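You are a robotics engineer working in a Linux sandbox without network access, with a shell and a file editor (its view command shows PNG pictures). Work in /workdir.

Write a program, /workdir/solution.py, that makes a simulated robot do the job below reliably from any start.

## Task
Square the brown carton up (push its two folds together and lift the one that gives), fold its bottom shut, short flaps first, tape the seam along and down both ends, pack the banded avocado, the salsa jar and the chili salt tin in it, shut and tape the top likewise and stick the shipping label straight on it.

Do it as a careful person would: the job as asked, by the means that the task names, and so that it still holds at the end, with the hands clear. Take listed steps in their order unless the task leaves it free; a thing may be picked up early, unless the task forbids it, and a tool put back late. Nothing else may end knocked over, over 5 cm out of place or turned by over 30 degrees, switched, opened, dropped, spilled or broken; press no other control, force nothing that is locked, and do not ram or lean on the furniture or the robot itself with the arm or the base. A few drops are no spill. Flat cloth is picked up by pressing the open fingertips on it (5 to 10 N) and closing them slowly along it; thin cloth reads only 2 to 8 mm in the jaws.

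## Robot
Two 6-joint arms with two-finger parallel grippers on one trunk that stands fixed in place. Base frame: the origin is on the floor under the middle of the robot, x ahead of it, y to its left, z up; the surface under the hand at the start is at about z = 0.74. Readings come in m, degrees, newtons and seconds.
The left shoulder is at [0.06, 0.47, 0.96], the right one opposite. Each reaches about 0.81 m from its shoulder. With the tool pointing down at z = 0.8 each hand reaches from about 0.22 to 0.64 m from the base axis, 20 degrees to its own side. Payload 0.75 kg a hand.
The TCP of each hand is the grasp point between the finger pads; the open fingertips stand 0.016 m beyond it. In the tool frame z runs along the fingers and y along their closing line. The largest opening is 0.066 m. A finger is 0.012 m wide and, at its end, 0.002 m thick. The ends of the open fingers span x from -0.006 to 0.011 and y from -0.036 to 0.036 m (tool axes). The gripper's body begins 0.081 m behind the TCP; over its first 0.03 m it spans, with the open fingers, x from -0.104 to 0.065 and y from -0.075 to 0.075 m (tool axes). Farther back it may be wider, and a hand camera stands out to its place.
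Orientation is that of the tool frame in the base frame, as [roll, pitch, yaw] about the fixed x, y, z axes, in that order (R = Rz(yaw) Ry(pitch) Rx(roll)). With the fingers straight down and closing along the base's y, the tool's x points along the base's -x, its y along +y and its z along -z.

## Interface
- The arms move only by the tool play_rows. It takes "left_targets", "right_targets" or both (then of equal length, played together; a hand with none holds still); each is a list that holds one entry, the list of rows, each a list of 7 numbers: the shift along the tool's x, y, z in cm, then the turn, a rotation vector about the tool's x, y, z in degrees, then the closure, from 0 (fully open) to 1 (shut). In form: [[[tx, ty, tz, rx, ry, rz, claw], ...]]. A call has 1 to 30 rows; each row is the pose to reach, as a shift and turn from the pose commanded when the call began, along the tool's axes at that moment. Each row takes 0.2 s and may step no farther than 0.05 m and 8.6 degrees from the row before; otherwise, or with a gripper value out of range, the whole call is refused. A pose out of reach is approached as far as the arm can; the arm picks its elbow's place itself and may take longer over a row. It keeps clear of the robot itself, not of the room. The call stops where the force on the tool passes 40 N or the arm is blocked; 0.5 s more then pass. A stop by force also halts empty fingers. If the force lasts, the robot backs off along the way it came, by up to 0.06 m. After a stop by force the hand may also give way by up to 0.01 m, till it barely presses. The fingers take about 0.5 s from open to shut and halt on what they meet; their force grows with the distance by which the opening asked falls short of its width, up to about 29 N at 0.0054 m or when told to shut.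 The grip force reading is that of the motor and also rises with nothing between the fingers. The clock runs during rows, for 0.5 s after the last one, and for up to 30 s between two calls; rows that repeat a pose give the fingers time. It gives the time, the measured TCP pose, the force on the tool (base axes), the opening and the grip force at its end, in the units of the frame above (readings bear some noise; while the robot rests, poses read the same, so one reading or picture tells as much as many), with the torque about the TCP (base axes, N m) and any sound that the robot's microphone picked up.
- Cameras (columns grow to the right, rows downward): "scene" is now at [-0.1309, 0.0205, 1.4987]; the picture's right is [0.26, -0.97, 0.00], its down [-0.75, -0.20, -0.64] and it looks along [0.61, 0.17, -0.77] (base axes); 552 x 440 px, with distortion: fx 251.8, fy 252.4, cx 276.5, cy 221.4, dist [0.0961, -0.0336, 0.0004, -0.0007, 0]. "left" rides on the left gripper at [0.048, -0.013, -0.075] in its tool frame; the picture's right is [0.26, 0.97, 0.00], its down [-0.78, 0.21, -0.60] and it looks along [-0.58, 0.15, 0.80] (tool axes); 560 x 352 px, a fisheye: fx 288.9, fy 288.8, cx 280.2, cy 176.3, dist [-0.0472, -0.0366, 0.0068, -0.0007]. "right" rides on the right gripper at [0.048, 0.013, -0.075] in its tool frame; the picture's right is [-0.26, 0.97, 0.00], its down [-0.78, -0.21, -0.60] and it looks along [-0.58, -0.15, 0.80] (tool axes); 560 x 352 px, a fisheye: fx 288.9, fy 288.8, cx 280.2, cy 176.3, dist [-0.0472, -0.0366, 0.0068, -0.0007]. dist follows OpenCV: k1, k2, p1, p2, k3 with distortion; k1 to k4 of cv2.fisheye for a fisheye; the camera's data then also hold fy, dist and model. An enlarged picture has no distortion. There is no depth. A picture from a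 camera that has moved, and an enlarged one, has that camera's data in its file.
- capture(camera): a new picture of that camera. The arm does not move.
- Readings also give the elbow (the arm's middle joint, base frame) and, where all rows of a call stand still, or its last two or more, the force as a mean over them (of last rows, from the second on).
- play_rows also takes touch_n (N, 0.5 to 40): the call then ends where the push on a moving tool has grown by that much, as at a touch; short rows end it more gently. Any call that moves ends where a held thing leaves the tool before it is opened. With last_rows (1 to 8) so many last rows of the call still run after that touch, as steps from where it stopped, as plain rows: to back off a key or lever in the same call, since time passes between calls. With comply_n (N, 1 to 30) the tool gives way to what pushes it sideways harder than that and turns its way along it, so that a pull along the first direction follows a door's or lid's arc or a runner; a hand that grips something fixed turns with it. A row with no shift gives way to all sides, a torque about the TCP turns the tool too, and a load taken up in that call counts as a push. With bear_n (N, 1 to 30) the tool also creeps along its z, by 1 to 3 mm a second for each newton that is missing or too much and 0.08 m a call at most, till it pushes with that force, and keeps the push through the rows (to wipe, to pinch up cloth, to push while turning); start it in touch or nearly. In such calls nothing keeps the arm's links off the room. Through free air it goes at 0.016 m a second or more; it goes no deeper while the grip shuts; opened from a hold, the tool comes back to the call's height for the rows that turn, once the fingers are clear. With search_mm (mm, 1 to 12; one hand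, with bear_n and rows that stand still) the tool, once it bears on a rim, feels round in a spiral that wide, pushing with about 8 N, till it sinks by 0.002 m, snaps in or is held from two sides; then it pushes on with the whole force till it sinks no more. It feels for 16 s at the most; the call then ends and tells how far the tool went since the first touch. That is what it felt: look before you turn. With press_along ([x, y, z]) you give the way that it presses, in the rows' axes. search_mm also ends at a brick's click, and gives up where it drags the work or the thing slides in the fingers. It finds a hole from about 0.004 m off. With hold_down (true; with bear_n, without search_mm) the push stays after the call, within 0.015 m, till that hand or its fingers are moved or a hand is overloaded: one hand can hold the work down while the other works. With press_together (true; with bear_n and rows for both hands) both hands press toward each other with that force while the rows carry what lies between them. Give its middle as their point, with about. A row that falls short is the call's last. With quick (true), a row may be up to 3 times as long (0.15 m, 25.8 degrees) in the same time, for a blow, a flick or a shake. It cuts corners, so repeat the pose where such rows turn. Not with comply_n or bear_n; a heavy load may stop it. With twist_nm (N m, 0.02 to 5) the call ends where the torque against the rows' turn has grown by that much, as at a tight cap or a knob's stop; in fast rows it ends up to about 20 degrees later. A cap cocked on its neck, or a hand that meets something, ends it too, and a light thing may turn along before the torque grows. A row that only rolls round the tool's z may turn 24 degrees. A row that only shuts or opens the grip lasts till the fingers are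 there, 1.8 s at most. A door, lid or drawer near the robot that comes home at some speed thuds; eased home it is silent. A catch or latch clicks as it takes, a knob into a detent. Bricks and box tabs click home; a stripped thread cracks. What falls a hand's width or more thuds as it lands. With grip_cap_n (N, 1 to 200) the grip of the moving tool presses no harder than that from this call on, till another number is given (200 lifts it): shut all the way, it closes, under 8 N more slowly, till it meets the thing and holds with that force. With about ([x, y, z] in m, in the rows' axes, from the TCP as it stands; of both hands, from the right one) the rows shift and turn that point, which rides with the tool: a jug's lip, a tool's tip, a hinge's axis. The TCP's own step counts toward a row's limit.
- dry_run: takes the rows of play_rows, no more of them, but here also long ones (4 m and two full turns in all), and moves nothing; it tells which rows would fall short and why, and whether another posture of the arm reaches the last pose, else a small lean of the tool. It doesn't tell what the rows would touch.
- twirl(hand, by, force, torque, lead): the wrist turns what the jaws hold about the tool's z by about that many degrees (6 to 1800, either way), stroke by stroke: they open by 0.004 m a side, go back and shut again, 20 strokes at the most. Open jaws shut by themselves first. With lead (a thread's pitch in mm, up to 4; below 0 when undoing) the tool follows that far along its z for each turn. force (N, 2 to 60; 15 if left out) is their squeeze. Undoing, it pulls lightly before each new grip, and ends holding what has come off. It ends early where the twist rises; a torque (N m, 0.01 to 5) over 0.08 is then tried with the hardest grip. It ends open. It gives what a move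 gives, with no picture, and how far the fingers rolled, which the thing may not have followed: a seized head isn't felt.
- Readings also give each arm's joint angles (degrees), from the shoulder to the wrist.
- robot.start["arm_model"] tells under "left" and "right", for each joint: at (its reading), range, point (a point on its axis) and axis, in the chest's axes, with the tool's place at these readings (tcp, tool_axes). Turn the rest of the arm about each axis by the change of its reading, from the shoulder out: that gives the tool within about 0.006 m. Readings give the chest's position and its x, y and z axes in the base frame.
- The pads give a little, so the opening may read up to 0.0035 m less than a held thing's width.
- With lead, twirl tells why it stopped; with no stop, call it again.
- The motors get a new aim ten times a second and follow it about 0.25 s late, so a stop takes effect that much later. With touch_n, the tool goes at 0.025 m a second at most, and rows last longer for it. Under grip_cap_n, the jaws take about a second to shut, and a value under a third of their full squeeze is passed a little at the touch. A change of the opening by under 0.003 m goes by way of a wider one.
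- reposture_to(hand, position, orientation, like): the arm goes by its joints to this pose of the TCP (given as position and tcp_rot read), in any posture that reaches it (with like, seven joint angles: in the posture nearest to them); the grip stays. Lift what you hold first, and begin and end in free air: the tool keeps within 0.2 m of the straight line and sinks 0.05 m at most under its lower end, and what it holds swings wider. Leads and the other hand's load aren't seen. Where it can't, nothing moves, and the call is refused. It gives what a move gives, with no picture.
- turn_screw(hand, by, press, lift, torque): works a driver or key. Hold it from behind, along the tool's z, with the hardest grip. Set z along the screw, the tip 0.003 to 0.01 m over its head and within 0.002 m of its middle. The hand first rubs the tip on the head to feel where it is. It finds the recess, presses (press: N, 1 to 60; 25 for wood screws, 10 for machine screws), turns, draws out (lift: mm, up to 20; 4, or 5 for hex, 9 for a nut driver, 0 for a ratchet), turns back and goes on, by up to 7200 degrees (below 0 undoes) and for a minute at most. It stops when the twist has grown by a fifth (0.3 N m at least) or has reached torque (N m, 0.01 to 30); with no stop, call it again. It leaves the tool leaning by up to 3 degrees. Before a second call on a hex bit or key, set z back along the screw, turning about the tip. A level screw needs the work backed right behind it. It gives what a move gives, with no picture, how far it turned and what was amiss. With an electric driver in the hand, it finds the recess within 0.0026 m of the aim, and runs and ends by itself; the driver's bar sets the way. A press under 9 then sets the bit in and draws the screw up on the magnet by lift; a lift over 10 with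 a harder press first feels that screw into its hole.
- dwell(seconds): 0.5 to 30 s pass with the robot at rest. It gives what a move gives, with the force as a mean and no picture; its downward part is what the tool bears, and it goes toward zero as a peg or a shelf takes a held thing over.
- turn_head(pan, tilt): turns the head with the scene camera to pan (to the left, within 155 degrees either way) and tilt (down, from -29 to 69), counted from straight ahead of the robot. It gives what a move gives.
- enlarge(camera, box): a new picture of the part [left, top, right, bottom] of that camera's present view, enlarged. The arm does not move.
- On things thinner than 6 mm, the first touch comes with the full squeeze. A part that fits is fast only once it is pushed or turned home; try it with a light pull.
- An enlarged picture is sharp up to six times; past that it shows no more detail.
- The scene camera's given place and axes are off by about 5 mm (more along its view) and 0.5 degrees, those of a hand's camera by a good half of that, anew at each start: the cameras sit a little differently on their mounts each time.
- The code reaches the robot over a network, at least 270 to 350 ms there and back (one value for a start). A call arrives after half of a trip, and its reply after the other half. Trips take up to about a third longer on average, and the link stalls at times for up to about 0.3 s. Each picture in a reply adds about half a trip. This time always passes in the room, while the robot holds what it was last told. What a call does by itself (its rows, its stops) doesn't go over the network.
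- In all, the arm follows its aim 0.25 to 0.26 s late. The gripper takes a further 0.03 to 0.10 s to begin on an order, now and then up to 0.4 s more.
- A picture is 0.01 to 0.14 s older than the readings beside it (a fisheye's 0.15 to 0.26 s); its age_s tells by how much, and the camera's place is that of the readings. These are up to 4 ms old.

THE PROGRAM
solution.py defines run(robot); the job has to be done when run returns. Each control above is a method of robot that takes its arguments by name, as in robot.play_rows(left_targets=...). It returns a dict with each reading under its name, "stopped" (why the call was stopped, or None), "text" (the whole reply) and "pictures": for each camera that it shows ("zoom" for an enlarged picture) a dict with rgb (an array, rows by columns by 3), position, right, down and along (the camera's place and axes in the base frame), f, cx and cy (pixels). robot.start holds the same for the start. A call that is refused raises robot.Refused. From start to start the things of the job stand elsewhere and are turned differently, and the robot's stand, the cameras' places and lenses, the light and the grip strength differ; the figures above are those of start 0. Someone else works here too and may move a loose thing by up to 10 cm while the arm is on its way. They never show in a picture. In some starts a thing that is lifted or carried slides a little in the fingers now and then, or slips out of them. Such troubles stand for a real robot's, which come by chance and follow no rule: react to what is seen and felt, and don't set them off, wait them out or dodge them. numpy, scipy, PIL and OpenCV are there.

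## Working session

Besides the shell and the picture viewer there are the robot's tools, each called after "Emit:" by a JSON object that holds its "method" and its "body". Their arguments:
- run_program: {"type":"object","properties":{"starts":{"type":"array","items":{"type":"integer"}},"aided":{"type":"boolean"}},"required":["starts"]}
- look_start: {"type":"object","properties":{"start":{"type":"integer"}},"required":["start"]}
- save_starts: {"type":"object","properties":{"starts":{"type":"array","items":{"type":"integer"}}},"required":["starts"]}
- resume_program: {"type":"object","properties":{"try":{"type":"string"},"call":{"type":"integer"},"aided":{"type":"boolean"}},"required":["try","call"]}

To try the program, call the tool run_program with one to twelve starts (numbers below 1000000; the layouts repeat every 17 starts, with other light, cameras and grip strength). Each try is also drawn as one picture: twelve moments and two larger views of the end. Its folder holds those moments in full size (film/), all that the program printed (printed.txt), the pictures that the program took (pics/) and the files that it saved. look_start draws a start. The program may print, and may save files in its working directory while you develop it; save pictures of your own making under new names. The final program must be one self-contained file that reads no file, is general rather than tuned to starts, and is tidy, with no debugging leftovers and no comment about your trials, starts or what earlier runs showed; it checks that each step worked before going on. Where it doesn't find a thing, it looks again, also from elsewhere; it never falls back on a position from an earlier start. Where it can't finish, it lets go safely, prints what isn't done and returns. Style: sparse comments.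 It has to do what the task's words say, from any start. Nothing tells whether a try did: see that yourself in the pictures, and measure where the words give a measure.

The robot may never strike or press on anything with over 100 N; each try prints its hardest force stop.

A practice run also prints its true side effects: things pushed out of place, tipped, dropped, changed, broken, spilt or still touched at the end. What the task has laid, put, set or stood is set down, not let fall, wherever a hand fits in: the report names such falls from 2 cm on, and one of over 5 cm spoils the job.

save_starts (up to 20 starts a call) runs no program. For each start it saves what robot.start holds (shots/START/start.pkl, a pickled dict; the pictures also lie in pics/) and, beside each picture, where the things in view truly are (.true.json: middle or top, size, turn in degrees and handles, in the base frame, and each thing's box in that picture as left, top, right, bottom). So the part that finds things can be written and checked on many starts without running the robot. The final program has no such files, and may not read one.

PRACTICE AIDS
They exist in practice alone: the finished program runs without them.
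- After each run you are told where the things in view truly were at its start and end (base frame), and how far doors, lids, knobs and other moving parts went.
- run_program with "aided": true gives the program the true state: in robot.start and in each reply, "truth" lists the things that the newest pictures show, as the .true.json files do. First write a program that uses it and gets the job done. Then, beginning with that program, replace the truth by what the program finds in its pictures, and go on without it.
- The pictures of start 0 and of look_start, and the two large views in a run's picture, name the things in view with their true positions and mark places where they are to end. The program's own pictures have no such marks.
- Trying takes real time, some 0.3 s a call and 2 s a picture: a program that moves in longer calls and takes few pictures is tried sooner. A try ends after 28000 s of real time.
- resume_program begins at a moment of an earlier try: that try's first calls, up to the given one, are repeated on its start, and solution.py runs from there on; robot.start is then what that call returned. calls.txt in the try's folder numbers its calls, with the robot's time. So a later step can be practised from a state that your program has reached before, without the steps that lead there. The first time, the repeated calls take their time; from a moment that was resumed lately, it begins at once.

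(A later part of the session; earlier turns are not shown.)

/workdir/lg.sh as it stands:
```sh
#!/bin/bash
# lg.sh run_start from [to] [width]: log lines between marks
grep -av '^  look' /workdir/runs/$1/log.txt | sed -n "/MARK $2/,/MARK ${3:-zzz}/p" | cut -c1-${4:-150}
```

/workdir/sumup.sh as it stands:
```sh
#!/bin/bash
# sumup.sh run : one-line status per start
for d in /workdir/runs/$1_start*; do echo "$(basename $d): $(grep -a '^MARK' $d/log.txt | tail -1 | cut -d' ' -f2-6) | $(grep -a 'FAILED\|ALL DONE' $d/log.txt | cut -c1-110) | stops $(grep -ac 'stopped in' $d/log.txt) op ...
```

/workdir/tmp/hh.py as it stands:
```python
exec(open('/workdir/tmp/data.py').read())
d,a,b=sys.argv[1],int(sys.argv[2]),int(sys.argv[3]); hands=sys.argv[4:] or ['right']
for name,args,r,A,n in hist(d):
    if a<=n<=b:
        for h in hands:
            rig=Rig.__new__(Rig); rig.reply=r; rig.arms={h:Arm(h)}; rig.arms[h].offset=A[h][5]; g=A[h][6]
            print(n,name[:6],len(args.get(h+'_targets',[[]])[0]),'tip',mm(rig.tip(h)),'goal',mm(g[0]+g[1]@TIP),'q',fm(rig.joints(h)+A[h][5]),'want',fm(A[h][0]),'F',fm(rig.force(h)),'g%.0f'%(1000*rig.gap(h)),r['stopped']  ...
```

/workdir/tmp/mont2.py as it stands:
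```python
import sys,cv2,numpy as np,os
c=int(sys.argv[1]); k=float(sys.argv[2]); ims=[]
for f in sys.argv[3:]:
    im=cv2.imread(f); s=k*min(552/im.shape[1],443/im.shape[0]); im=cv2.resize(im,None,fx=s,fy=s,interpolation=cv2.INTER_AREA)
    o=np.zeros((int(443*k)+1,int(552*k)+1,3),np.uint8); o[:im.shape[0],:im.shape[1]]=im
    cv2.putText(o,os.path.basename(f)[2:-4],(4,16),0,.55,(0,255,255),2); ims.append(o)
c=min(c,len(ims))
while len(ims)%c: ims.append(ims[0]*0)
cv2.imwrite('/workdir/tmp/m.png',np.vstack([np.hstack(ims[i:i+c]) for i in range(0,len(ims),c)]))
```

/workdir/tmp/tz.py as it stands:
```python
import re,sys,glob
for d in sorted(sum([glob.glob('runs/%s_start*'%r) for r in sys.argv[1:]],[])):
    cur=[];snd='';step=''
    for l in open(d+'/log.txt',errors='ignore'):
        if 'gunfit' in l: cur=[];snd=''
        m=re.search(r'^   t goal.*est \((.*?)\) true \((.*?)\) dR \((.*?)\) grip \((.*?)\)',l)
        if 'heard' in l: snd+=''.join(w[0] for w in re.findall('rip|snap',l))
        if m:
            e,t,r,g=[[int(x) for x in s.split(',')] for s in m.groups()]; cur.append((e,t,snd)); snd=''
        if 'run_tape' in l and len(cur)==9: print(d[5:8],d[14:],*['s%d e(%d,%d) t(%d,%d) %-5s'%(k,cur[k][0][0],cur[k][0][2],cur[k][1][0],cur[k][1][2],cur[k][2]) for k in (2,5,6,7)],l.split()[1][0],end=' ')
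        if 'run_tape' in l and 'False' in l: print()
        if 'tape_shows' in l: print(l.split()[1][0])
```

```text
truly, at the start (base frame, m): brown carton middle [0.374, -0.206, 0.742], turned -81.0 degrees; banded avocado middle [0.37, 0.031, 0.772], turned -87.0 degrees; brown carton inside top [0.33, -0.213, 0.813], turned -81.0 degrees; salsa jar middle [0.437, 0.086, 0.778], turned -87.0 degrees; chili salt tin middle [0.441, -0.004, 0.761], turned -87.0 degrees; shipping label middle [0.581, 0.02, 0.815], turned -106.0 degrees; goods tray middle [0.405, 0.04, 0.746], turned -87.0 degrees; brown carton left wall middle [0.369, -0.176, 0.748], turned to 2.0 degrees (shut 90.0, open 0.0); label feeder middle [0.606, 0.013, 0.777], turned -106.0 degrees; brown carton left top flap middle [0.451, -0.163, 0.748], turned to 0.0 degrees (shut 90.0, open 0.0); brown carton left bottom flap middle [0.288, -0.189, 0.748], turned to 0.0 degrees (shut 90.0, open 0.0); brown carton front top flap middle [0.46, -0.192, 0.742], turned to 0.0 degrees (shut 90.0, open 0.0); brown carton front bottom flap middle [0.289, -0.219, 0.742], turned to 0.0 degrees (shut 90.0, open 0.0); brown carton back bottom flap middle [0.311, -0.358, 0.751], turned to 0.0 degrees (shut 90.0, open 0.0); brown carton back wall middle [0.397, -0.344, 0.751], turned to 178.0 degrees (shut 90.0, open 0.0); brown carton back top flap middle [0.482, -0.33, 0.751], turned to 0.0 degrees (shut 90.0, open 0.0)
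truly, at the end (base frame, m): brown carton middle [0.406, -0.148, 0.792], turned -37.0 degrees; banded avocado middle [0.343, -0.219, 0.771], turned 62.0 degrees; brown carton inside top [0.363, -0.205, 0.748], turned -37.0 degrees; salsa jar middle [0.399, -0.2, 0.78], turned -99.0 degrees; chili salt tin middle [0.357, -0.154, 0.763], turned -8.0 degrees; shipping label middle [0.384, -0.193, 0.845], turned -126.0 degrees; brown carton back top flap middle [0.342, -0.235, 0.843], turned to 89.9 degrees (shut 90.0, open 0.0); brown carton right top flap middle [0.416, -0.246, 0.839], turned to 90.0 degrees (shut 90.0, open 0.0); brown carton back wall middle [0.321, -0.263, 0.792], turned to 90.9 degrees (shut 90.0, open 0.0); red tape gun middle [0.435, -0.533, 0.769], turned 9.0 degrees; brown carton right wall middle [0.445, -0.267, 0.792], turned to 89.1 degrees (shut 90.0, open 0.0); brown carton left top flap middle [0.311, -0.165, 0.839], turned to 90.0 degrees (shut 90.0, open 0.0); brown carton front top flap middle [0.384, -0.176, 0.843], turned to 90.4 degrees (shut 90.0, open 0.0); linen caddy middle [0.537, 0.52, 0.764], turned -90.0 degrees; brown carton back bottom flap middle [0.342, -0.235, 0.742], turned to 90.0 degrees (shut 90.0, open 0.0); caddy knob middle [0.395, 0.737, 0.761], turned -90.0 degrees
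truly, parts that move: brown carton left wall turns from 90 (shut) to 0 (open) degrees: 2 at the start, 2 to 131.5 on the way, 89.1 at the end; brown carton left top flap turns from 90 (shut) to 0 (open) degrees: 0 at the start, 0 to 122.8 on the way, 90 at the end; brown carton left bottom flap turns from 90 (shut) to 0 (open) degrees: 0 at the start, 0 to 123 on the way, 89.7 at the end; brown carton front top flap turns from 90 (shut) to 0 (open) degrees: 0 at the start, -17.2 to 90.4 on the way, 90.4 at the end; brown carton front bottom flap turns from 90 (shut) to 0 (open) degrees: 0 at the start, -2.5 to 90.3 on the way, 90 at the end; brown carton back bottom flap turns from 90 (shut) to 0 (open) degrees: 0 at the start, -16.6 to 90.3 on the way, 90 at the end; brown carton back wall turns from 90 (shut) to 0 (open) degrees: 178 at the start, 48.5 to 178 on the way, 90.9 at the end; brown carton back top flap turns from 90 (shut) to 0 (open) degrees: 0 at the start, -1.4 to 90.3 on the way, 89.9 at the end

start 87: the program ran to its end; ended at 1066 s after 497 calls; force stops 0; side effects: none; picture: runs/083_start87/film.png
truly, at the start (base frame, m): brown carton middle [0.379, -0.045, 0.742], turned -72.0 degrees; banded avocado middle [0.366, 0.208, 0.772], turned -95.0 degrees; brown carton inside top [0.337, -0.059, 0.813], turned -72.0 degrees; salsa jar middle [0.441, 0.253, 0.778], turned -95.0 degrees; chili salt tin middle [0.433, 0.164, 0.761], turned -95.0 degrees; shipping label middle [0.558, 0.145, 0.815], turned -108.0 degrees; goods tray middle [0.403, 0.212, 0.746], turned -95.0 degrees; brown carton back bottom flap middle [0.339, -0.205, 0.751], turned to 0.0 degrees (shut 90.0, open 0.0); brown carton front bottom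 flap middle [0.297, -0.071, 0.742], turned to 0.0 degrees (shut 90.0, open 0.0); brown carton left bottom flap middle [0.291, -0.042, 0.748], turned to 0.0 degrees (shut 90.0, open 0.0); brown carton back wall middle [0.422, -0.178, 0.751], turned to 178.0 degrees (shut 90.0, open 0.0); brown carton left wall middle [0.37, -0.016, 0.748], turned to 2.0 degrees (shut 90.0, open 0.0); label feeder middle [0.583, 0.137, 0.777], turned -108.0 degrees; brown carton back top flap middle [0.504, -0.152, 0.751], turned to 0.0 degrees (shut 90.0, open 0.0); brown carton left top flap middle [0.449, 0.009, 0.748], turned to 0.0 degrees (shut 90.0, open 0.0); brown carton front top flap middle [0.461, -0.019, 0.742], turned to 0.0 degrees (shut 90.0, open 0.0)
truly, at the end (base frame, m): brown carton middle [0.341, -0.201, 0.861], turned -38.0 degrees; banded avocado middle [0.367, 0.209, 0.772], turned -95.0 degrees; brown carton inside top [0.385, -0.144, 0.906], turned -38.0 degrees; salsa jar middle [0.441, 0.255, 0.778], turned -95.0 degrees; chili salt tin middle [0.433, 0.165, 0.761], turned -95.0 degrees; shipping label middle [0.558, 0.145, 0.815], turned -108.0 degrees; brown carton front bottom flap middle [0.363, -0.172, 0.912], turned to 90.2 degrees (shut 90.0, open 0.0); brown carton right bottom flap middle [0.439, -0.184, 0.908], turned to 90.0 degrees (shut 90.0, open 0.0); brown carton right wall middle [0.467, -0.207, 0.861], turned to 89.2 degrees (shut 90.0, open 0.0); red tape gun middle [0.451, -0.611, 0.769], turned 6.0 degrees; brown carton left bottom flap middle [0.334, -0.104, 0.908], turned to 90.0 degrees (shut 90.0, open 0.0); brown carton back bottom flap middle [0.409, -0.116, 0.912], turned to 90.3 degrees (shut 90.0, open 0.0); brown carton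 front top flap middle [0.342, -0.2, 0.775], turned to 0.9 degrees (shut 90.0, open 0.0); brown carton right top flap middle [0.466, -0.206, 0.779], turned to 0.9 degrees (shut 90.0, open 0.0); goods tray middle [0.403, 0.213, 0.746], turned -95.0 degrees; brown carton left wall middle [0.306, -0.082, 0.861], turned to 89.2 degrees (shut 90.0, open 0.0)
truly, parts that move: brown carton back bottom flap turns from 90 (shut) to 0 (open) degrees: 0 at the start, -11.6 to 90.3 on the way, 90.3 at the end; brown carton front bottom flap turns from 90 (shut) to 0 (open) degrees: 0 at the start, -3.3 to 90.3 on the way, 90.2 at the end; brown carton left bottom flap turns from 90 (shut) to 0 (open) degrees: 0 at the start, -0.8 to 120.4 on the way, 90 at the end; brown carton back wall turns from 90 (shut) to 0 (open) degrees: 178 at the start, 46.8 to 178 on the way, 90.8 at the end; brown carton left wall turns from 90 (shut) to 0 (open) degrees: 2 at the start, 2 to 133.2 on the way, 89.2 at the end; brown carton back top flap turns from 90 (shut) to 0 (open) degrees: 0 at the start, -2.6 to 4 on the way, 0.2 at the end; brown carton left top flap turns from 90 (shut) to 0 (open) degrees: 0 at the start, 0 to 0.2 on the way, 0.2 at the end; brown carton front top flap turns from 90 (shut) to 0 (open) degrees: 0 at the start, -1 to 6.4 on the way, 0.9 at the end

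start 89: the program ran to its end; ended at 1370 s after 590 calls; force stops 0; side effects: none; picture: runs/083_start89/film.png
truly, at the start (base frame, m): brown carton middle [0.421, -0.201, 0.742], turned -65.0 degrees; banded avocado middle [0.355, 0.155, 0.772], turned -94.0 degrees; brown carton inside top [0.38, -0.22, 0.813], turned -65.0 degrees; salsa jar middle [0.429, 0.202, 0.778], turned -94.0 degrees; chili salt tin middle [0.423, 0.112, 0.761], turned -94.0 degrees; shipping label middle [0.551, 0.036, 0.815], turned -82.0 degrees; goods tray middle [0.392, 0.16, 0.746], turned -94.0 degrees; brown carton back wall middle [0.48, -0.328, 0.751], turned to 178.0 degrees (shut 90.0, open 0.0); brown carton back bottom flap middle [0.401, -0.365, 0.751], turned to 0.0 degrees (shut 90.0, open 0.0); brown carton front bottom flap middle [0.343, -0.238, 0.742], turned to 0.0 degrees (shut 90.0, open 0.0); brown carton back top flap middle [0.558, -0.292, 0.751], turned to 0.0 degrees (shut 90.0, open 0.0); brown carton left bottom flap middle [0.333, -0.209, 0.748], turned to 0.0 degrees (shut 90.0, open 0.0); brown carton left wall middle [0.408, -0.174, 0.748], turned to 2.0 degrees (shut 90.0, open 0.0); brown carton front top flap middle [0.499, -0.165, 0.742], turned to 0.0 degrees (shut 90.0, open 0.0); label feeder middle [0.576, 0.039, 0.777], turned -82.0 degrees; brown carton left top flap middle [0.483, -0.14, 0.748], turned to 0.0 degrees (shut 90.0, open 0.0)
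truly, at the end (base frame, m): brown carton middle [0.428, -0.114, 0.792], turned -34.0 degrees; banded avocado middle [0.375, -0.2, 0.771], turned -106.0 degrees; brown carton inside top [0.388, -0.173, 0.748], turned -34.0 degrees; salsa jar middle [0.425, -0.16, 0.779], turned -103.0 degrees; chili salt tin middle [0.377, -0.12, 0.763], turned -85.0 degrees; shipping label middle [0.404, -0.159, 0.845], turned -124.0 degrees; brown carton back top flap middle [0.368, -0.204, 0.843], turned to 89.8 degrees (shut 90.0, open 0.0); red tape gun middle [0.446, -0.548, 0.769], turned 9.0 degrees; brown carton back wall middle [0.348, -0.233, 0.792], turned to 90.4 degrees (shut 90.0, open 0.0); brown carton right top flap middle [0.443, -0.211, 0.839], turned to 90.0 degrees (shut 90.0, open 0.0); linen caddy middle [0.537, 0.52, 0.764], turned -90.0 degrees; brown carton left top flap middle [0.334, -0.137, 0.839], turned to 90.0 degrees (shut 90.0, open 0.0); brown carton right wall middle [0.473, -0.231, 0.792], turned to 89.6 degrees (shut 90.0, open 0.0); brown carton front top flap middle [0.408, -0.144, 0.843], turned to 90.3 degrees (shut 90.0, open 0.0); caddy knob middle [0.395, 0.737, 0.761], turned -90.0 degrees; brown carton back bottom flap middle [0.368, -0.204, 0.742], turned to 90.0 degrees (shut 90.0, open 0.0)
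truly, parts that move: brown carton back wall turns from 90 (shut) to 0 (open) degrees: 178 at the start, 45.4 to 178 on the way, 90.4 at the end; brown carton back bottom flap turns from 90 (shut) to 0 (open) degrees: 0 at the start, -11.9 to 90.3 on the way, 90 at the end; brown carton front bottom flap turns from 90 (shut) to 0 (open) degrees: 0 at the start, -0.2 to 90.3 on the way, 90 at the end; brown carton back top flap turns from 90 (shut) to 0 (open) degrees: 0 at the start, -1.5 to 90.3 on the way, 89.8 at the end; brown carton left bottom flap turns from 90 (shut) to 0 (open) degrees: 0 at the start, 0 to 116.8 on the way, 89.7 at the end; brown carton left wall turns from 90 (shut) to 0 (open) degrees: 2 at the start, 2 to 134.6 on the way, 89.6 at the end; brown carton front top flap turns from 90 (shut) to 0 (open) degrees: 0 at the start, -13.2 to 90.4 on the way, 90.3 at the end; brown carton left top flap turns from 90 (shut) to 0 (open) degrees: 0 at the start, 0 to 111.4 on the way, 90 at the end

start 76: the program ran to its end; ended at 1408 s after 603 calls; force stops 0; side effects: none; picture: runs/083_start76/film.png
truly, at the start (base frame, m): banded avocado middle [0.367, 0.048, 0.772], turned -15.0 degrees; brown carton inside top [0.397, -0.145, 0.813], turned -91.0 degrees; salsa jar middle [0.335, 0.129, 0.778], turned -15.0 degrees; chili salt tin middle [0.422, 0.105, 0.761], turned -15.0 degrees; shipping label middle [0.56, 0.082, 0.815], turned -93.0 degrees; brown carton back bottom flap middle [0.354, -0.284, 0.751], turned to 0.0 degrees (shut 90.0, open 0.0); goods tray middle [0.37, 0.084, 0.746], turned -15.0 degrees; brown carton back wall middle [0.44, -0.285, 0.751], turned to 178.0 degrees (shut 90.0,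 open 0.0); brown carton front bottom flap middle [0.355, -0.144, 0.742], turned to 0.0 degrees (shut 90.0, open 0.0); brown carton left bottom flap middle [0.359, -0.114, 0.748], turned to 0.0 degrees (shut 90.0, open 0.0); brown carton left wall middle [0.442, -0.115, 0.748], turned to 2.0 degrees (shut 90.0, open 0.0); brown carton back top flap middle [0.526, -0.286, 0.751], turned to 0.0 degrees (shut 90.0, open 0.0); brown carton front top flap middle [0.528, -0.146, 0.742], turned to 0.0 degrees (shut 90.0, open 0.0); brown carton left top flap middle [0.524, -0.116, 0.748], turned to 0.0 degrees (shut 90.0, open 0.0); red tape gun middle [0.465, -0.489, 0.769], turned 8.0 degrees; label feeder middle [0.586, 0.08, 0.777], turned -93.0 degrees
truly, at the end (base frame, m): brown carton middle [0.428, -0.111, 0.792], turned -37.0 degrees; banded avocado middle [0.37, -0.195, 0.771], turned -100.0 degrees; brown carton inside top [0.384, -0.168, 0.748], turned -37.0 degrees; salsa jar middle [0.419, -0.156, 0.779], turned -50.0 degrees; chili salt tin middle [0.373, -0.118, 0.763], turned -10.0 degrees; shipping label middle [0.405, -0.152, 0.846], turned -126.0 degrees; brown carton back top flap middle [0.364, -0.198, 0.843], turned to 89.9 degrees (shut 90.0, open 0.0); red tape gun middle [0.476, -0.486, 0.769], turned 7.0 degrees; brown carton back wall middle [0.343, -0.227, 0.792], turned to 90.8 degrees (shut 90.0, open 0.0); brown carton right top flap middle [0.438, -0.209, 0.839], turned to 90.0 degrees (shut 90.0, open 0.0); brown carton right wall middle [0.467, -0.23, 0.792], turned to 89.2 degrees (shut 90.0, open 0.0); linen caddy middle [0.537, 0.57, 0.764], turned -90.0 degrees; brown carton left top flap middle [0.332, -0.129, 0.839], turned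 to 90.0 degrees (shut 90.0, open 0.0); brown carton front top flap middle [0.406, -0.139, 0.843], turned to 90.4 degrees (shut 90.0, open 0.0); brown carton back bottom flap middle [0.364, -0.198, 0.742], turned to 90.0 degrees (shut 90.0, open 0.0)
truly, parts that move: brown carton back bottom flap turns from 90 (shut) to 0 (open) degrees: 0 at the start, -14.4 to 90.3 on the way, 90 at the end; brown carton back wall turns from 90 (shut) to 0 (open) degrees: 178 at the start, 48.2 to 178 on the way, 90.8 at the end; brown carton front bottom flap turns from 90 (shut) to 0 (open) degrees: 0 at the start, -1.5 to 90.3 on the way, 90 at the end; brown carton left bottom flap turns from 90 (shut) to 0 (open) degrees: 0 at the start, 0 to 116.3 on the way, 89.7 at the end; brown carton left wall turns from 90 (shut) to 0 (open) degrees: 2 at the start, 2 to 131.8 on the way, 89.2 at the end; brown carton back top flap turns from 90 (shut) to 0 (open) degrees: 0 at the start, -1.2 to 90.3 on the way, 89.9 at the end; brown carton front top flap turns from 90 (shut) to 0 (open) degrees: 0 at the start, -10 to 90.4 on the way, 90.4 at the end; brown carton left top flap turns from 90 (shut) to 0 (open) degrees: 0 at the start, 0 to 118.9 on the way, 90 at the end

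start 81: the program ran to its end; ended at 1394 s after 589 calls; force stops 0; side effects: none; picture: runs/083_start81/film.png
truly, at the start (base frame, m): brown carton middle [0.504, -0.156, 0.742], turned -67.0 degrees; banded avocado middle [0.39, 0.096, 0.772], turned -83.0 degrees; brown carton inside top [0.463, -0.173, 0.813], turned -67.0 degrees; salsa jar middle [0.453, 0.157, 0.778], turned -83.0 degrees; chili salt tin middle [0.464, 0.068, 0.761], turned -83.0 degrees; shipping label middle [0.588, 0.119, 0.815], turned -114.0 degrees; goods tray middle [0.425, 0.108, 0.746], turned -83.0 degrees; label feeder middle [0.611, 0.109, 0.777], turned -114.0 degrees; brown carton left bottom flap middle [0.416, -0.161, 0.748], turned to 0.0 degrees (shut 90.0, open 0.0); brown carton front bottom flap middle [0.425, -0.19, 0.742], turned to 0.0 degrees (shut 90.0, open 0.0); brown carton back bottom flap middle [0.48, -0.319, 0.751], turned to 0.0 degrees (shut 90.0, open 0.0); brown carton left wall middle [0.492, -0.128, 0.748], turned to 2.0 degrees (shut 90.0, open 0.0); brown carton left top flap middle [0.568, -0.096, 0.748], turned to 0.0 degrees (shut 90.0, open 0.0); brown carton back wall middle [0.559, -0.285, 0.751], turned to 178.0 degrees (shut 90.0, open 0.0); brown carton front top flap middle [0.584, -0.122, 0.742], turned to 0.0 degrees (shut 90.0, open 0.0); brown carton back top flap middle [0.638, -0.251, 0.751], turned to 0.0 degrees (shut 90.0, open 0.0)
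truly, at the end (base frame, m): brown carton middle [0.427, -0.108, 0.792], turned -36.0 degrees; banded avocado middle [0.371, -0.183, 0.771], turned 71.0 degrees; brown carton inside top [0.385, -0.166, 0.748], turned -36.0 degrees; salsa jar middle [0.428, -0.146, 0.779], turned -94.0 degrees; chili salt tin middle [0.378, -0.115, 0.763], turned 27.0 degrees; shipping label middle [0.4, -0.15, 0.846], turned -126.0 degrees; brown carton back top flap middle [0.364, -0.196, 0.843], turned to 89.8 degrees (shut 90.0, open 0.0); brown carton back wall middle [0.343, -0.224, 0.792], turned to 90.7 degrees (shut 90.0, open 0.0); brown carton right top flap middle [0.438, -0.206, 0.839], turned to 90.0 degrees (shut 90.0, open 0.0); red tape gun middle [0.523, -0.501, 0.769], turned 6.0 degrees; brown carton right wall middle [0.467, -0.227, 0.792], turned to 89.3 degrees (shut 90.0, open 0.0); brown carton left top flap middle [0.332, -0.127, 0.839], turned to 90.0 degrees (shut 90.0, open 0.0); brown carton front top flap middle [0.406, -0.137, 0.843], turned to 90.3 degrees (shut 90.0, open 0.0); brown carton back bottom flap middle [0.364, -0.196, 0.742], turned to 90.0 degrees (shut 90.0, open 0.0); linen caddy middle [0.587, 0.57, 0.764], turned -90.0 degrees
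truly, parts that move: brown carton left bottom flap turns from 90 (shut) to 0 (open) degrees: 0 at the start, 0 to 117 on the way, 89.7 at the end; brown carton front bottom flap turns from 90 (shut) to 0 (open) degrees: 0 at the start, -1.5 to 90.3 on the way, 90 at the end; brown carton back bottom flap turns from 90 (shut) to 0 (open) degrees: 0 at the start, -13.3 to 90.3 on the way, 90 at the end; brown carton left wall turns from 90 (shut) to 0 (open) degrees: 2 at the start, 2 to 132.2 on the way, 89.3 at the end; brown carton left top flap turns from 90 (shut) to 0 (open) degrees: 0 at the start, 0 to 117.4 on the way, 90 at the end; brown carton back wall turns from 90 (shut) to 0 (open) degrees: 178 at the start, 47.8 to 178 on the way, 90.7 at the end; brown carton front top flap turns from 90 (shut) to 0 (open) degrees: 0 at the start, -14.2 to 90.3 on the way, 90.3 at the end; brown carton back top flap turns from 90 (shut) to 0 (open) degrees: 0 at the start, -1.3 to 90.3 on the way, 89.8 at the end

start 84: the program ran to its end; ended at 1497 s after 656 calls; force stops 2, the hardest at 40 N; side effects: none; picture: runs/083_start84/film.png
truly, at the start (base frame, m): brown carton middle [0.373, -0.205, 0.742], turned -100.0 degrees; banded avocado middle [0.467, 0.186, 0.772], turned 179.0 degrees; brown carton inside top [0.329, -0.197, 0.813], turned -100.0 degrees; salsa jar middle [0.517, 0.115, 0.778], turned 179.0 degrees; chili salt tin middle [0.427, 0.117, 0.761], turned 179.0 degrees; shipping label middle [0.536, -0.019, 0.815], turned -117.0 degrees; goods tray middle [0.473, 0.15, 0.746], turned 179.0 degrees; brown carton back wall middle [0.349, -0.342, 0.751], turned to 178.0 degrees (shut 90.0, open 0.0); brown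 carton back bottom flap middle [0.264, -0.328, 0.751], turned to 0.0 degrees (shut 90.0, open 0.0); brown carton left wall middle [0.378, -0.175, 0.748], turned to 2.0 degrees (shut 90.0, open 0.0); brown carton left bottom flap middle [0.296, -0.161, 0.748], turned to 0.0 degrees (shut 90.0, open 0.0); brown carton front bottom flap middle [0.287, -0.19, 0.742], turned to 0.0 degrees (shut 90.0, open 0.0); brown carton back top flap middle [0.434, -0.357, 0.751], turned to 0.0 degrees (shut 90.0, open 0.0); brown carton left top flap middle [0.459, -0.189, 0.748], turned to 0.0 degrees (shut 90.0, open 0.0); brown carton front top flap middle [0.458, -0.219, 0.742], turned to 0.0 degrees (shut 90.0, open 0.0); label feeder middle [0.559, -0.03, 0.777], turned -117.0 degrees
truly, at the end (base frame, m): brown carton middle [0.419, -0.113, 0.792], turned -36.0 degrees; banded avocado middle [0.367, -0.195, 0.771], turned -82.0 degrees; brown carton inside top [0.376, -0.171, 0.748], turned -36.0 degrees; salsa jar middle [0.424, -0.163, 0.78], turned 167.0 degrees; chili salt tin middle [0.371, -0.122, 0.763], turned 177.0 degrees; shipping label middle [0.401, -0.156, 0.845], turned -126.0 degrees; brown carton back top flap middle [0.357, -0.201, 0.843], turned to 89.8 degrees (shut 90.0, open 0.0); red tape gun middle [0.431, -0.594, 0.769], turned 12.0 degrees; brown carton back wall middle [0.336, -0.23, 0.792], turned to 91.2 degrees (shut 90.0, open 0.0); brown carton right top flap middle [0.43, -0.211, 0.839], turned to 90.0 degrees (shut 90.0, open 0.0); linen caddy middle [0.537, 0.52, 0.764], turned -90.0 degrees; brown carton right wall middle [0.459, -0.232, 0.792], turned to 88.8 degrees (shut 90.0, open 0.0); brown carton left top flap middle [0.324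, -0.132, 0.839], turned to 90.0 degrees (shut 90.0, open 0.0); brown carton front top flap middle [0.398, -0.141, 0.843], turned to 90.3 degrees (shut 90.0, open 0.0); caddy knob middle [0.395, 0.737, 0.761], turned -90.0 degrees; brown carton back bottom flap middle [0.357, -0.201, 0.742], turned to 90.0 degrees (shut 90.0, open 0.0)
truly, parts that move: brown carton back wall turns from 90 (shut) to 0 (open) degrees: 178 at the start, 48.8 to 178 on the way, 91.2 at the end; brown carton back bottom flap turns from 90 (shut) to 0 (open) degrees: 0 at the start, -16.4 to 90.3 on the way, 90 at the end; brown carton left wall turns from 90 (shut) to 0 (open) degrees: 2 at the start, 2 to 131.2 on the way, 88.8 at the end; brown carton left bottom flap turns from 90 (shut) to 0 (open) degrees: 0 at the start, 0 to 119 on the way, 89.7 at the end; brown carton front bottom flap turns from 90 (shut) to 0 (open) degrees: 0 at the start, -1.5 to 90.3 on the way, 90 at the end; brown carton back top flap turns from 90 (shut) to 0 (open) degrees: 0 at the start, -5.8 to 90.3 on the way, 89.8 at the end; brown carton left top flap turns from 90 (shut) to 0 (open) degrees: 0 at the start, 0 to 123.1 on the way, 90 at the end; brown carton front top flap turns from 90 (shut) to 0 (open) degrees: 0 at the start, -13.8 to 90.3 on the way, 90.3 at the end
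```

```bash
cd /workdir; ./sumup.sh 083; python3 tmp/tz.py 083 | cut -c1-150; grep -a 'stopped in\|SLIP' runs/083*/log.txt | cut -c1-170
```

```text
083_start76: stick_label call 603 t 1406 | ALL DONE | stops 0 open T short 4 long 4 slide 1 tape TT shows TT
083_start78: fold_top call 453 t 1022 | FAILED tape_top Failed('the right hand cannot work at [ 0.62 -0.1   0.88]')  | stops 2 open T short 4 long 4 slide 1 tape T shows T
083_start79: stick_label call 588 t 1342 | ALL DONE | stops 0 open T short 4 long 4 slide 0 tape TT shows TT
083_start81: stick_label call 589 t 1391 | ALL DONE | stops 0 open T short 4 long 4 slide 1 tape TT shows TT
083_start82: stick_label call 722 t 1634 | ALL DONE | stops 0 open FT short 4 long 4 slide 0 tape TT shows TT
083_start84: stick_label call 656 t 1495 | ALL DONE | stops 2 open TT short 4 long 4 slide 1 tape TT shows TT
083_start85: stick_label call 663 t 1628 | ALL DONE | stops 0 open T short 4 long 4 slide 0 tape TTTT shows TFFT
083_start86: stick_label call 567 t 1331 | ALL DONE | stops 0 open T short 4 long 4 slide 1 tape TT shows TT
083_start87: tape_bottom call 464 t 994 | FAILED turn_over Failed('the carton was not found after it was set down')  | stops 4 open TTTT short 2 long 2 slide 0 tape T shows T
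083_start88: stick_label call 636 t 1546 | ALL DONE | stops 0 open T short 4 long 4 slide 0 tape TFT shows TT
083_start89: stick_label call 590 t 1367 | ALL DONE | stops 0 open T short 4 long 4 slide 1 tape TT shows TT
083_start90: stick_label call 602 t 1414 | ALL DONE | stops 0 open T short 4 long 4 slide 1 tape TT shows TT
083 76 s2 e(85,22) t(89,17) r     s5 e(-122,-12) t(-121,-12) r     s6 e(-107,-60) t(-116,-77) r     s7 e(-111,-60) t(-128,-71)       T T
083 76 s2 e(84,21) t(89,17) r     s5 e(-123,-9) t(-123,-11) rr    s6 e(-106,-53) t(-116,-68) rsr   s7 e(-106,-53) t(-123,-63)       T T
083 78 s2 e(85,24) t(86,21) rr    s5 e(-123,-12) t(-125,-9) rr    s6 e(-111,-60) t(-118,-66) r     s7 e(-108,-59) t(-124,-67)       T T
083 79 s2 e(84,23) t(90,16) r     s5 e(-123,-13) t(-117,-8) rr    s6 e(-114,-62) t(-114,-64) r     s7 e(-111,-60) t(-120,-66)       T T
083 79 s2 e(85,23) t(90,18) r     s5 e(-124,-10) t(-119,-4) rr    s6 e(-112,-55) t(-113,-55) rsr   s7 e(-107,-56) t(-117,-60) s     T T
083 81 s2 e(87,21) t(90,21) rr    s5 e(-123,-13) t(-119,-9) rr    s6 e(-111,-63) t(-112,-66) r     s7 e(-109,-60) t(-119,-65)       T T
083 81 s2 e(86,22) t(90,22) r     s5 e(-122,-11) t(-119,-8) rr    s6 e(-110,-55) t(-113,-60) rsr   s7 e(-103,-53) t(-115,-59) rs    T T
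083 82 s2 e(85,23) t(86,21) r     s5 e(-122,-11) t(-126,-16) r     s6 e(-109,-61) t(-118,-73) r     s7 e(-109,-59) t(-126,-69)       T T
083 82 s2 e(85,21) t(88,18) r     s5 e(-124,-12) t(-129,-18) rr    s6 e(-112,-55) t(-122,-69) rsr   s7 e(-107,-52) t(-126,-64)       T T
083 84 s2 e(85,24) t(89,17) rr    s5 e(-121,-12) t(-123,-15) rr    s6 e(-110,-60) t(-118,-73) r     s7 e(-109,-59) t(-126,-70)       T T
083 84 s2 e(85,21) t(87,16) r     s5 e(-123,-10) t(-124,-14) rr    s6 e(-111,-52) t(-117,-63) rsr   s7 e(-106,-51) t(-122,-62) rs    T T
083 85 s2 e(86,22) t(89,12) r     s5 e(-122,-10) t(-121,-13) r     s6 e(-111,-61) t(-121,-80) r     s7 e(-116,-58) t(-131,-71)       T T
083 85 s2 e(85,22) t(88,11) srr   s5 e(-123,-11) t(-123,-15) r     s6 e(-112,-53) t(-120,-72) srsr  s7 e(-113,-52) t(-128,-65)       T F
083 85 s2 e(84,24) t(84,10) sr    s5 e(-125,-12) t(-120,-16) rr    s6 e(-113,-54) t(-119,-75) srsr  s7 e(-115,-52) t(-128,-69)       T F
083 85 s2 e(86,21) t(88,10) sr    s5 e(-123,-10) t(-122,-13) r     s6 e(-110,-54) t(-119,-72) rsr   s7 e(-110,-51) t(-126,-64)       T T
083 86 s2 e(85,22) t(89,18) r     s5 e(-122,-11) t(-124,-14) rr    s6 e(-111,-61) t(-118,-72) r     s7 e(-110,-60) t(-127,-70)       T T
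083 86 s2 e(85,23) t(89,18) r     s5 e(-122,-10) t(-123,-12) rr    s6 e(-111,-51) t(-118,-62) rsr   s7 e(-105,-51) t(-121,-61) rs    T T
083 87 s2 e(84,25) t(91,17) r     s5 e(-123,-8) t(-117,-9) r     s6 e(-112,-57) t(-117,-72) r     s7 e(-114,-56) t(-124,-67)       T T
083 88 s2 e(85,22) t(87,20) r     s5 e(-123,-11) t(-126,-22) rr    s6 e(-105,-59) t(-116,-82) r     s7 e(-107,-57) t(-129,-73)       T T
083 88 s2 e(85,23) t(89,23) r     s5 e(-124,-11) t(-129,-21)       s6 e(-105,-53) t(-117,-74)       s7 e(-102,-50) t(-125,-66)       F 
083 88 s2 e(85,22) t(88,21) rr    s5 e(-123,-11) t(-127,-20) r     s6 e(-104,-52) t(-115,-73) r     s7 e(-101,-51) t(-123,-67) sr    T T
083 89 s2 e(86,20) t(95,15) r     s5 e(-122,-12) t(-112,-6) r     s6 e(-109,-61) t(-110,-68) r     s7 e(-112,-60) t(-116,-65)       T T
083 89 s2 e(85,22) t(92,17) r     s5 e(-122,-10) t(-112,-4)       s6 e(-108,-52) t(-110,-58) rsr   s7 e(-108,-55) t(-113,-59) s     T T
083 90 s2 e(86,22) t(89,17) r     s5 e(-122,-11) t(-121,-10) r     s6 e(-111,-60) t(-118,-68) r     s7 e(-111,-58) t(-124,-64)       T T
083 90 s2 e(84,22) t(86,16) rr    s5 e(-123,-11) t(-120,-8) r     s6 e(-109,-53) t(-118,-63) rsr   s7 e(-107,-52) t(-122,-60) rs    T T
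runs/083_start78/log.txt:   #101 stopped in row 1 (right hand): the force on the tool passed its limit at 40 N (the readings are from after the stop); the commanded pose 
runs/083_start78/log.txt:   #477 stopped in row 6 (right hand): the held thing left the tool; the commanded pose is now the measured one
runs/083_start78/log.txt:   SLIP tape gun ('(602,-153,769)', 'y-126 t0')
runs/083_start84/log.txt:   #105 stopped in row 6 (left hand): the force on the tool passed its limit at 40 N (the readings are from after the stop); the commanded pose i
runs/083_start84/log.txt:   #161 stopped in row 1 (right hand): the force on the tool passed its limit at 40 N (the readings are from after the stop); the commanded pose 
runs/083_start87/log.txt:   #119 stopped in row 6 (right hand): the arm was blocked (hand on something outside); the commanded pose is now the measured one
runs/083_start87/log.txt:   #184 stopped in row 5 (right hand): the arm was blocked (hand on something outside); the commanded pose is now the measured one
runs/083_start87/log.txt:   #251 stopped in row 6 (right hand): the arm was blocked (hand on something outside); the commanded pose is now the measured one
runs/083_start87/log.txt:   #477 stopped in row 4 (right hand): the held thing left the tool; the commanded pose is now the measured one
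```

```bash
cd /workdir; ./lg.sh 083_start78 fold_top END 200; python3 tmp/hh.py 083_start78 470 480; echo; ./lg.sh 083_start87 tape_bottom END 190 | head -40; python3 tmp/hh.py 083_start87 470 482;  python3 tmp/mont2.py 2 0.9 runs/083_start78/s_fail.png runs/083_start87/s_fail.png
```

```text
MARK fold_top call 453 t 1022 21:23:19
  pinch 21.6 r(402,-622,758)e(2,-2,-1)F(-0,-0,2) C(421,-113,792) y-35 t90 w=89 kb=90 kt=48
  gunfit 0.63 b47 (-55,-18,20) goal (386,-361,890) est (385,-358,891) true (376,-357,892) dR (-2,-4,-1) grip (-53,-17,26) F (7,0,1) g21.6 C(421,-113,792) y-35 t90 kt=48 w=89 ft=44 lt=87 kb=90 fb=90
  sight_gun True
  hold_flaps_shut l(331,-138,849)e(-5,-1,-1)F(-2,-3,23) r(391,-390,1071)e(-2,2,-1)F(4,1,-3) C(421,-113,792) y-35 t90 lt=90 w=89 ft=90 kt=90 lb=90 fb=90 kb=90
   t goal (141,-0,-50) est (138,-1,-49) true (131,-28,-46) dR (-2,-9,-1) grip (-53,-16,27) F (-11,-1,-4) g21.6 C(421,-113,792) y-35 t90 lt=90 w=89 ft=90 kt=90 lb=90 fb=90 kb=90
   #477 stopped in row 6 (right hand): the held thing left the tool; the commanded pose is now the measured one
  release r(516,-262,977)e(0,0,1)F(4,0,-5) C(421,-113,792) y-35 t90 lt=90 ft=86 w=89 kt=85 lb=90 fb=90 kb=90
   SLIP tape gun ('(602,-153,769)', 'y-126 t0')
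  carton (384,-171,843) y-34.5 s-2.0 (86,52,86,51) 0.54  |  kt=52 w=89 rt=87 ft=53 lt=88 kb=90
  carton (385,-171,843) y-34.8 s-4.5 (90,90,90,90) 0.44  |  kt=52 w=89 rt=87 ft=53 lt=88 kb=90
FAILED tape_top Failed('the right hand cannot work at [ 0.62 -0.1   0.88]') 
 l(295,470,1061)e(0,0,-1)F(5,-1,3) r(294,-469,1068)e(-1,1,6)F(6,0,4) C(421,-113,792) y-35 t90 kt=52 w=89 rt=87 ft=53 lt=88 kb=90
  release l(294,470,1060)e(-0,0,-2)F(4,0,3) C(421,-113,792) y-35 t90 kt=52 w=89 rt=87 ft=53 lt=88 kb=90
  release r(293,-470,1067)e(-2,0,5)F(5,-0,2) C(421,-113,792) y-35 t90 kt=52 w=89 rt=87 ft=53 lt=88 kb=90
470 play_r 0 tip (391,-390,1071) goal (393,-392,1073) q (12,-29,121,3,49,-4) want (12,-29,121,3,49,-5) F (6,2,-2) g22 
471 play_r 0 tip (391,-390,1071) goal (393,-392,1073) q (12,-29,121,3,49,-4) want (12,-29,121,3,49,-5) F (5,2,-1) g22 
472 play_r 0 tip (391,-390,1071) goal (393,-392,1073) q (12,-29,121,3,49,-4) want (12,-29,121,3,49,-5) F (5,1,-1) g22 
473 play_r 0 tip (391,-390,1071) goal (393,-392,1073) q (12,-29,121,3,49,-4) want (12,-29,121,3,49,-5) F (5,1,-2) g22 
474 play_r 0 tip (391,-390,1071) goal (393,-392,1073) q (12,-29,121,3,49,-4) want (12,-29,121,3,49,-5) F (5,2,-2) g22 
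475 play_r 0 tip (391,-390,1071) goal (393,-392,1073) q (12,-29,121,3,49,-4) want (12,-29,121,3,49,-5) F (4,1,-3) g22 
476 play_r 17 tip (554,-308,964) goal (556,-309,963) q (2,21,89,50,61,-69) want (2,21,89,50,61,-69) F (-11,-1,-4) g22 
477 play_r 6 tip (516,-262,976) goal (535,-295,977) q (7,17,94,52,61,-64) want (4,17,93,50,60,-67) F (-3,0,-1) g0 stopped in row 6 (right hand): the held thing left the tool; the commanded pose is now the measured one
478 play_r 4 tip (516,-262,977) goal (516,-262,976) q (7,17,94,52,61,-64) want (7,17,94,52,61,-64) F (4,0,-5) g66 
479 play_r 3 tip (517,-262,1014) goal (516,-262,1006) q (7,15,90,50,65,-60) want (7,15,90,50,64,-60) F (0,1,-6) g66 
480 play_r 0 tip (517,-262,1015) goal (516,-262,1006) q (7,14,90,50,65,-60) want (7,15,90,50,64,-60) F (0,1,-6) g66 

MARK tape_bottom call 464 t 994 21:21:30
  pinch 2.3 r(423,-267,769)e(7,-8,1)F(-3,-3,-0) C(346,-208,861) y-37 t90 kb=90 w=89 rb=90 lb=90 fb=90 ft=2
   #477 stopped in row 4 (right hand): the held thing left the tool; the commanded pose is now the measured one
  release r(306,-261,888)e(4,-2,3)F(-3,0,2) C(341,-201,861) y-38 t90 fb=90 rb=90 w=89 lb=90 kb=90
  carton (375,-129,814) y-91.4 s1.1 (3,-4,2,-4) 0.33 err(40,15) y-53.6 |  fb=90 rb=90 w=89 lb=90 kb=90
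  carton (372,-129,814) y-92.5 s0.5 (5,1,2,2) 0.33 err(36,13) y-54.7 |  fb=90 rb=90 w=89 lb=90 kb=90
  carton (372,-128,814) y-92.4 s0.9 (4,-7,3,2) 0.33 err(36,14) y-54.6 |  fb=90 rb=90 w=89 lb=90 kb=90
  carton (376,-129,814) y-90.8 s1.3 (3,-3,1,-7) 0.32 err(40,15) y-52.9 |  fb=90 rb=90 w=89 lb=90 kb=90
  carton (373,-129,814) y-92.3 s0.7 (3,4,2,0) 0.33 err(37,14) y-54.4 |  fb=90 rb=90 w=89 lb=90 kb=90
  carton (399,-150,814) y-46.0 s-2.2 (6,-1,6,-3) 0.25 err(49,30) y-8.2 |  fb=90 rb=90 w=89 lb=90 kb=90
  carton (398,-154,814) y-40.0 s-6.1 (-4,0,6,-3) 0.40 err(45,29) y-2.2 |  fb=90 rb=90 w=89 lb=90 kb=90
FAILED turn_over Failed('the carton was not found after it was set down') 
 l(290,470,1059)e(-4,0,-3)F(2,0,0) r(294,-471,1068)e(-1,-2,6)F(4,-1,-1) C(341,-201,861) y-38 t90 fb=90 rb=90 w=89 lb=90 kb=90
  release l(290,471,1059)e(-4,1,-3)F(3,-0,2) C(341,-201,861) y-38 t90 fb=90 rb=90 w=89 lb=90 kb=90
  release r(295,-472,1070)e(-0,-2,8)F(0,-0,0) C(341,-201,861) y-38 t90 fb=90 rb=90 w=89 lb=90 kb=90
470 play_r 6 tip (447,-276,795) goal (445,-279,791) q (10,57,64,37,103,-143) want (10,58,64,37,103,-143) F (-12,-2,3) g24 
471 play_r 1 tip (446,-278,791) goal (445,-279,791) q (10,58,64,37,103,-143) want (10,58,64,37,103,-143) F (-12,-1,3) g24 
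472 play_r 1 tip (442,-279,788) goal (445,-279,791) q (10,58,65,37,103,-143) want (10,58,64,37,103,-143) F (9,3,-6) g24 
473 play_r 1 tip (445,-279,791) goal (445,-279,791) q (10,58,64,37,103,-143) want (10,58,64,37,103,-143) F (1,1,-6) g24 
474 play_r 8 tip (419,-267,768) goal (416,-259,768) q (11,56,73,38,96,-145) want (12,56,73,38,96,-145) F (14,-1,-8) g24 
475 play_r 5 tip (423,-267,769) goal (416,-259,768) q (11,56,72,37,96,-145) want (12,56,73,38,96,-145) F (-6,-3,-0) g2 
476 play_r 2 tip (423,-267,769) goal (416,-259,768) q (11,56,72,37,96,-145) want (12,56,73,38,96,-145) F (-3,-3,-0) g2 
477 play_r 0 tip (422,-262,770) goal (416,-259,768) q (12,56,72,37,96,-145) want (12,56,73,38,96,-145) F (1,0,-0) g0 stopped in row 4 (right hand): the held thing left the tool; the commanded pose is now the measured one
478 play_r 0 tip (422,-262,770) goal (422,-262,770) q (12,56,72,37,96,-145) want (12,56,72,37,96,-145) F (0,1,0) g0 
479 play_r 30 tip (293,-261,904) goal (302,-259,897) q (5,30,120,63,98,-74) want (5,37,116,65,102,-66) F (-5,-0,3) g0 
480 play_r 3 tip (304,-260,902) goal (302,-259,897) q (5,36,116,64,103,-66) want (5,37,116,65,102,-66) F (-6,0,4) g0 
481 play_r 4 tip (305,-261,890) goal (302,-259,885) q (5,38,115,64,102,-67) want (5,39,116,64,102,-67) F (-5,-0,5) g0 
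482 play_r 4 tip (306,-261,888) goal (302,-259,885) q (5,39,115,64,102,-67) want (5,39,116,64,102,-67) F (-3,0,2) g20 
```

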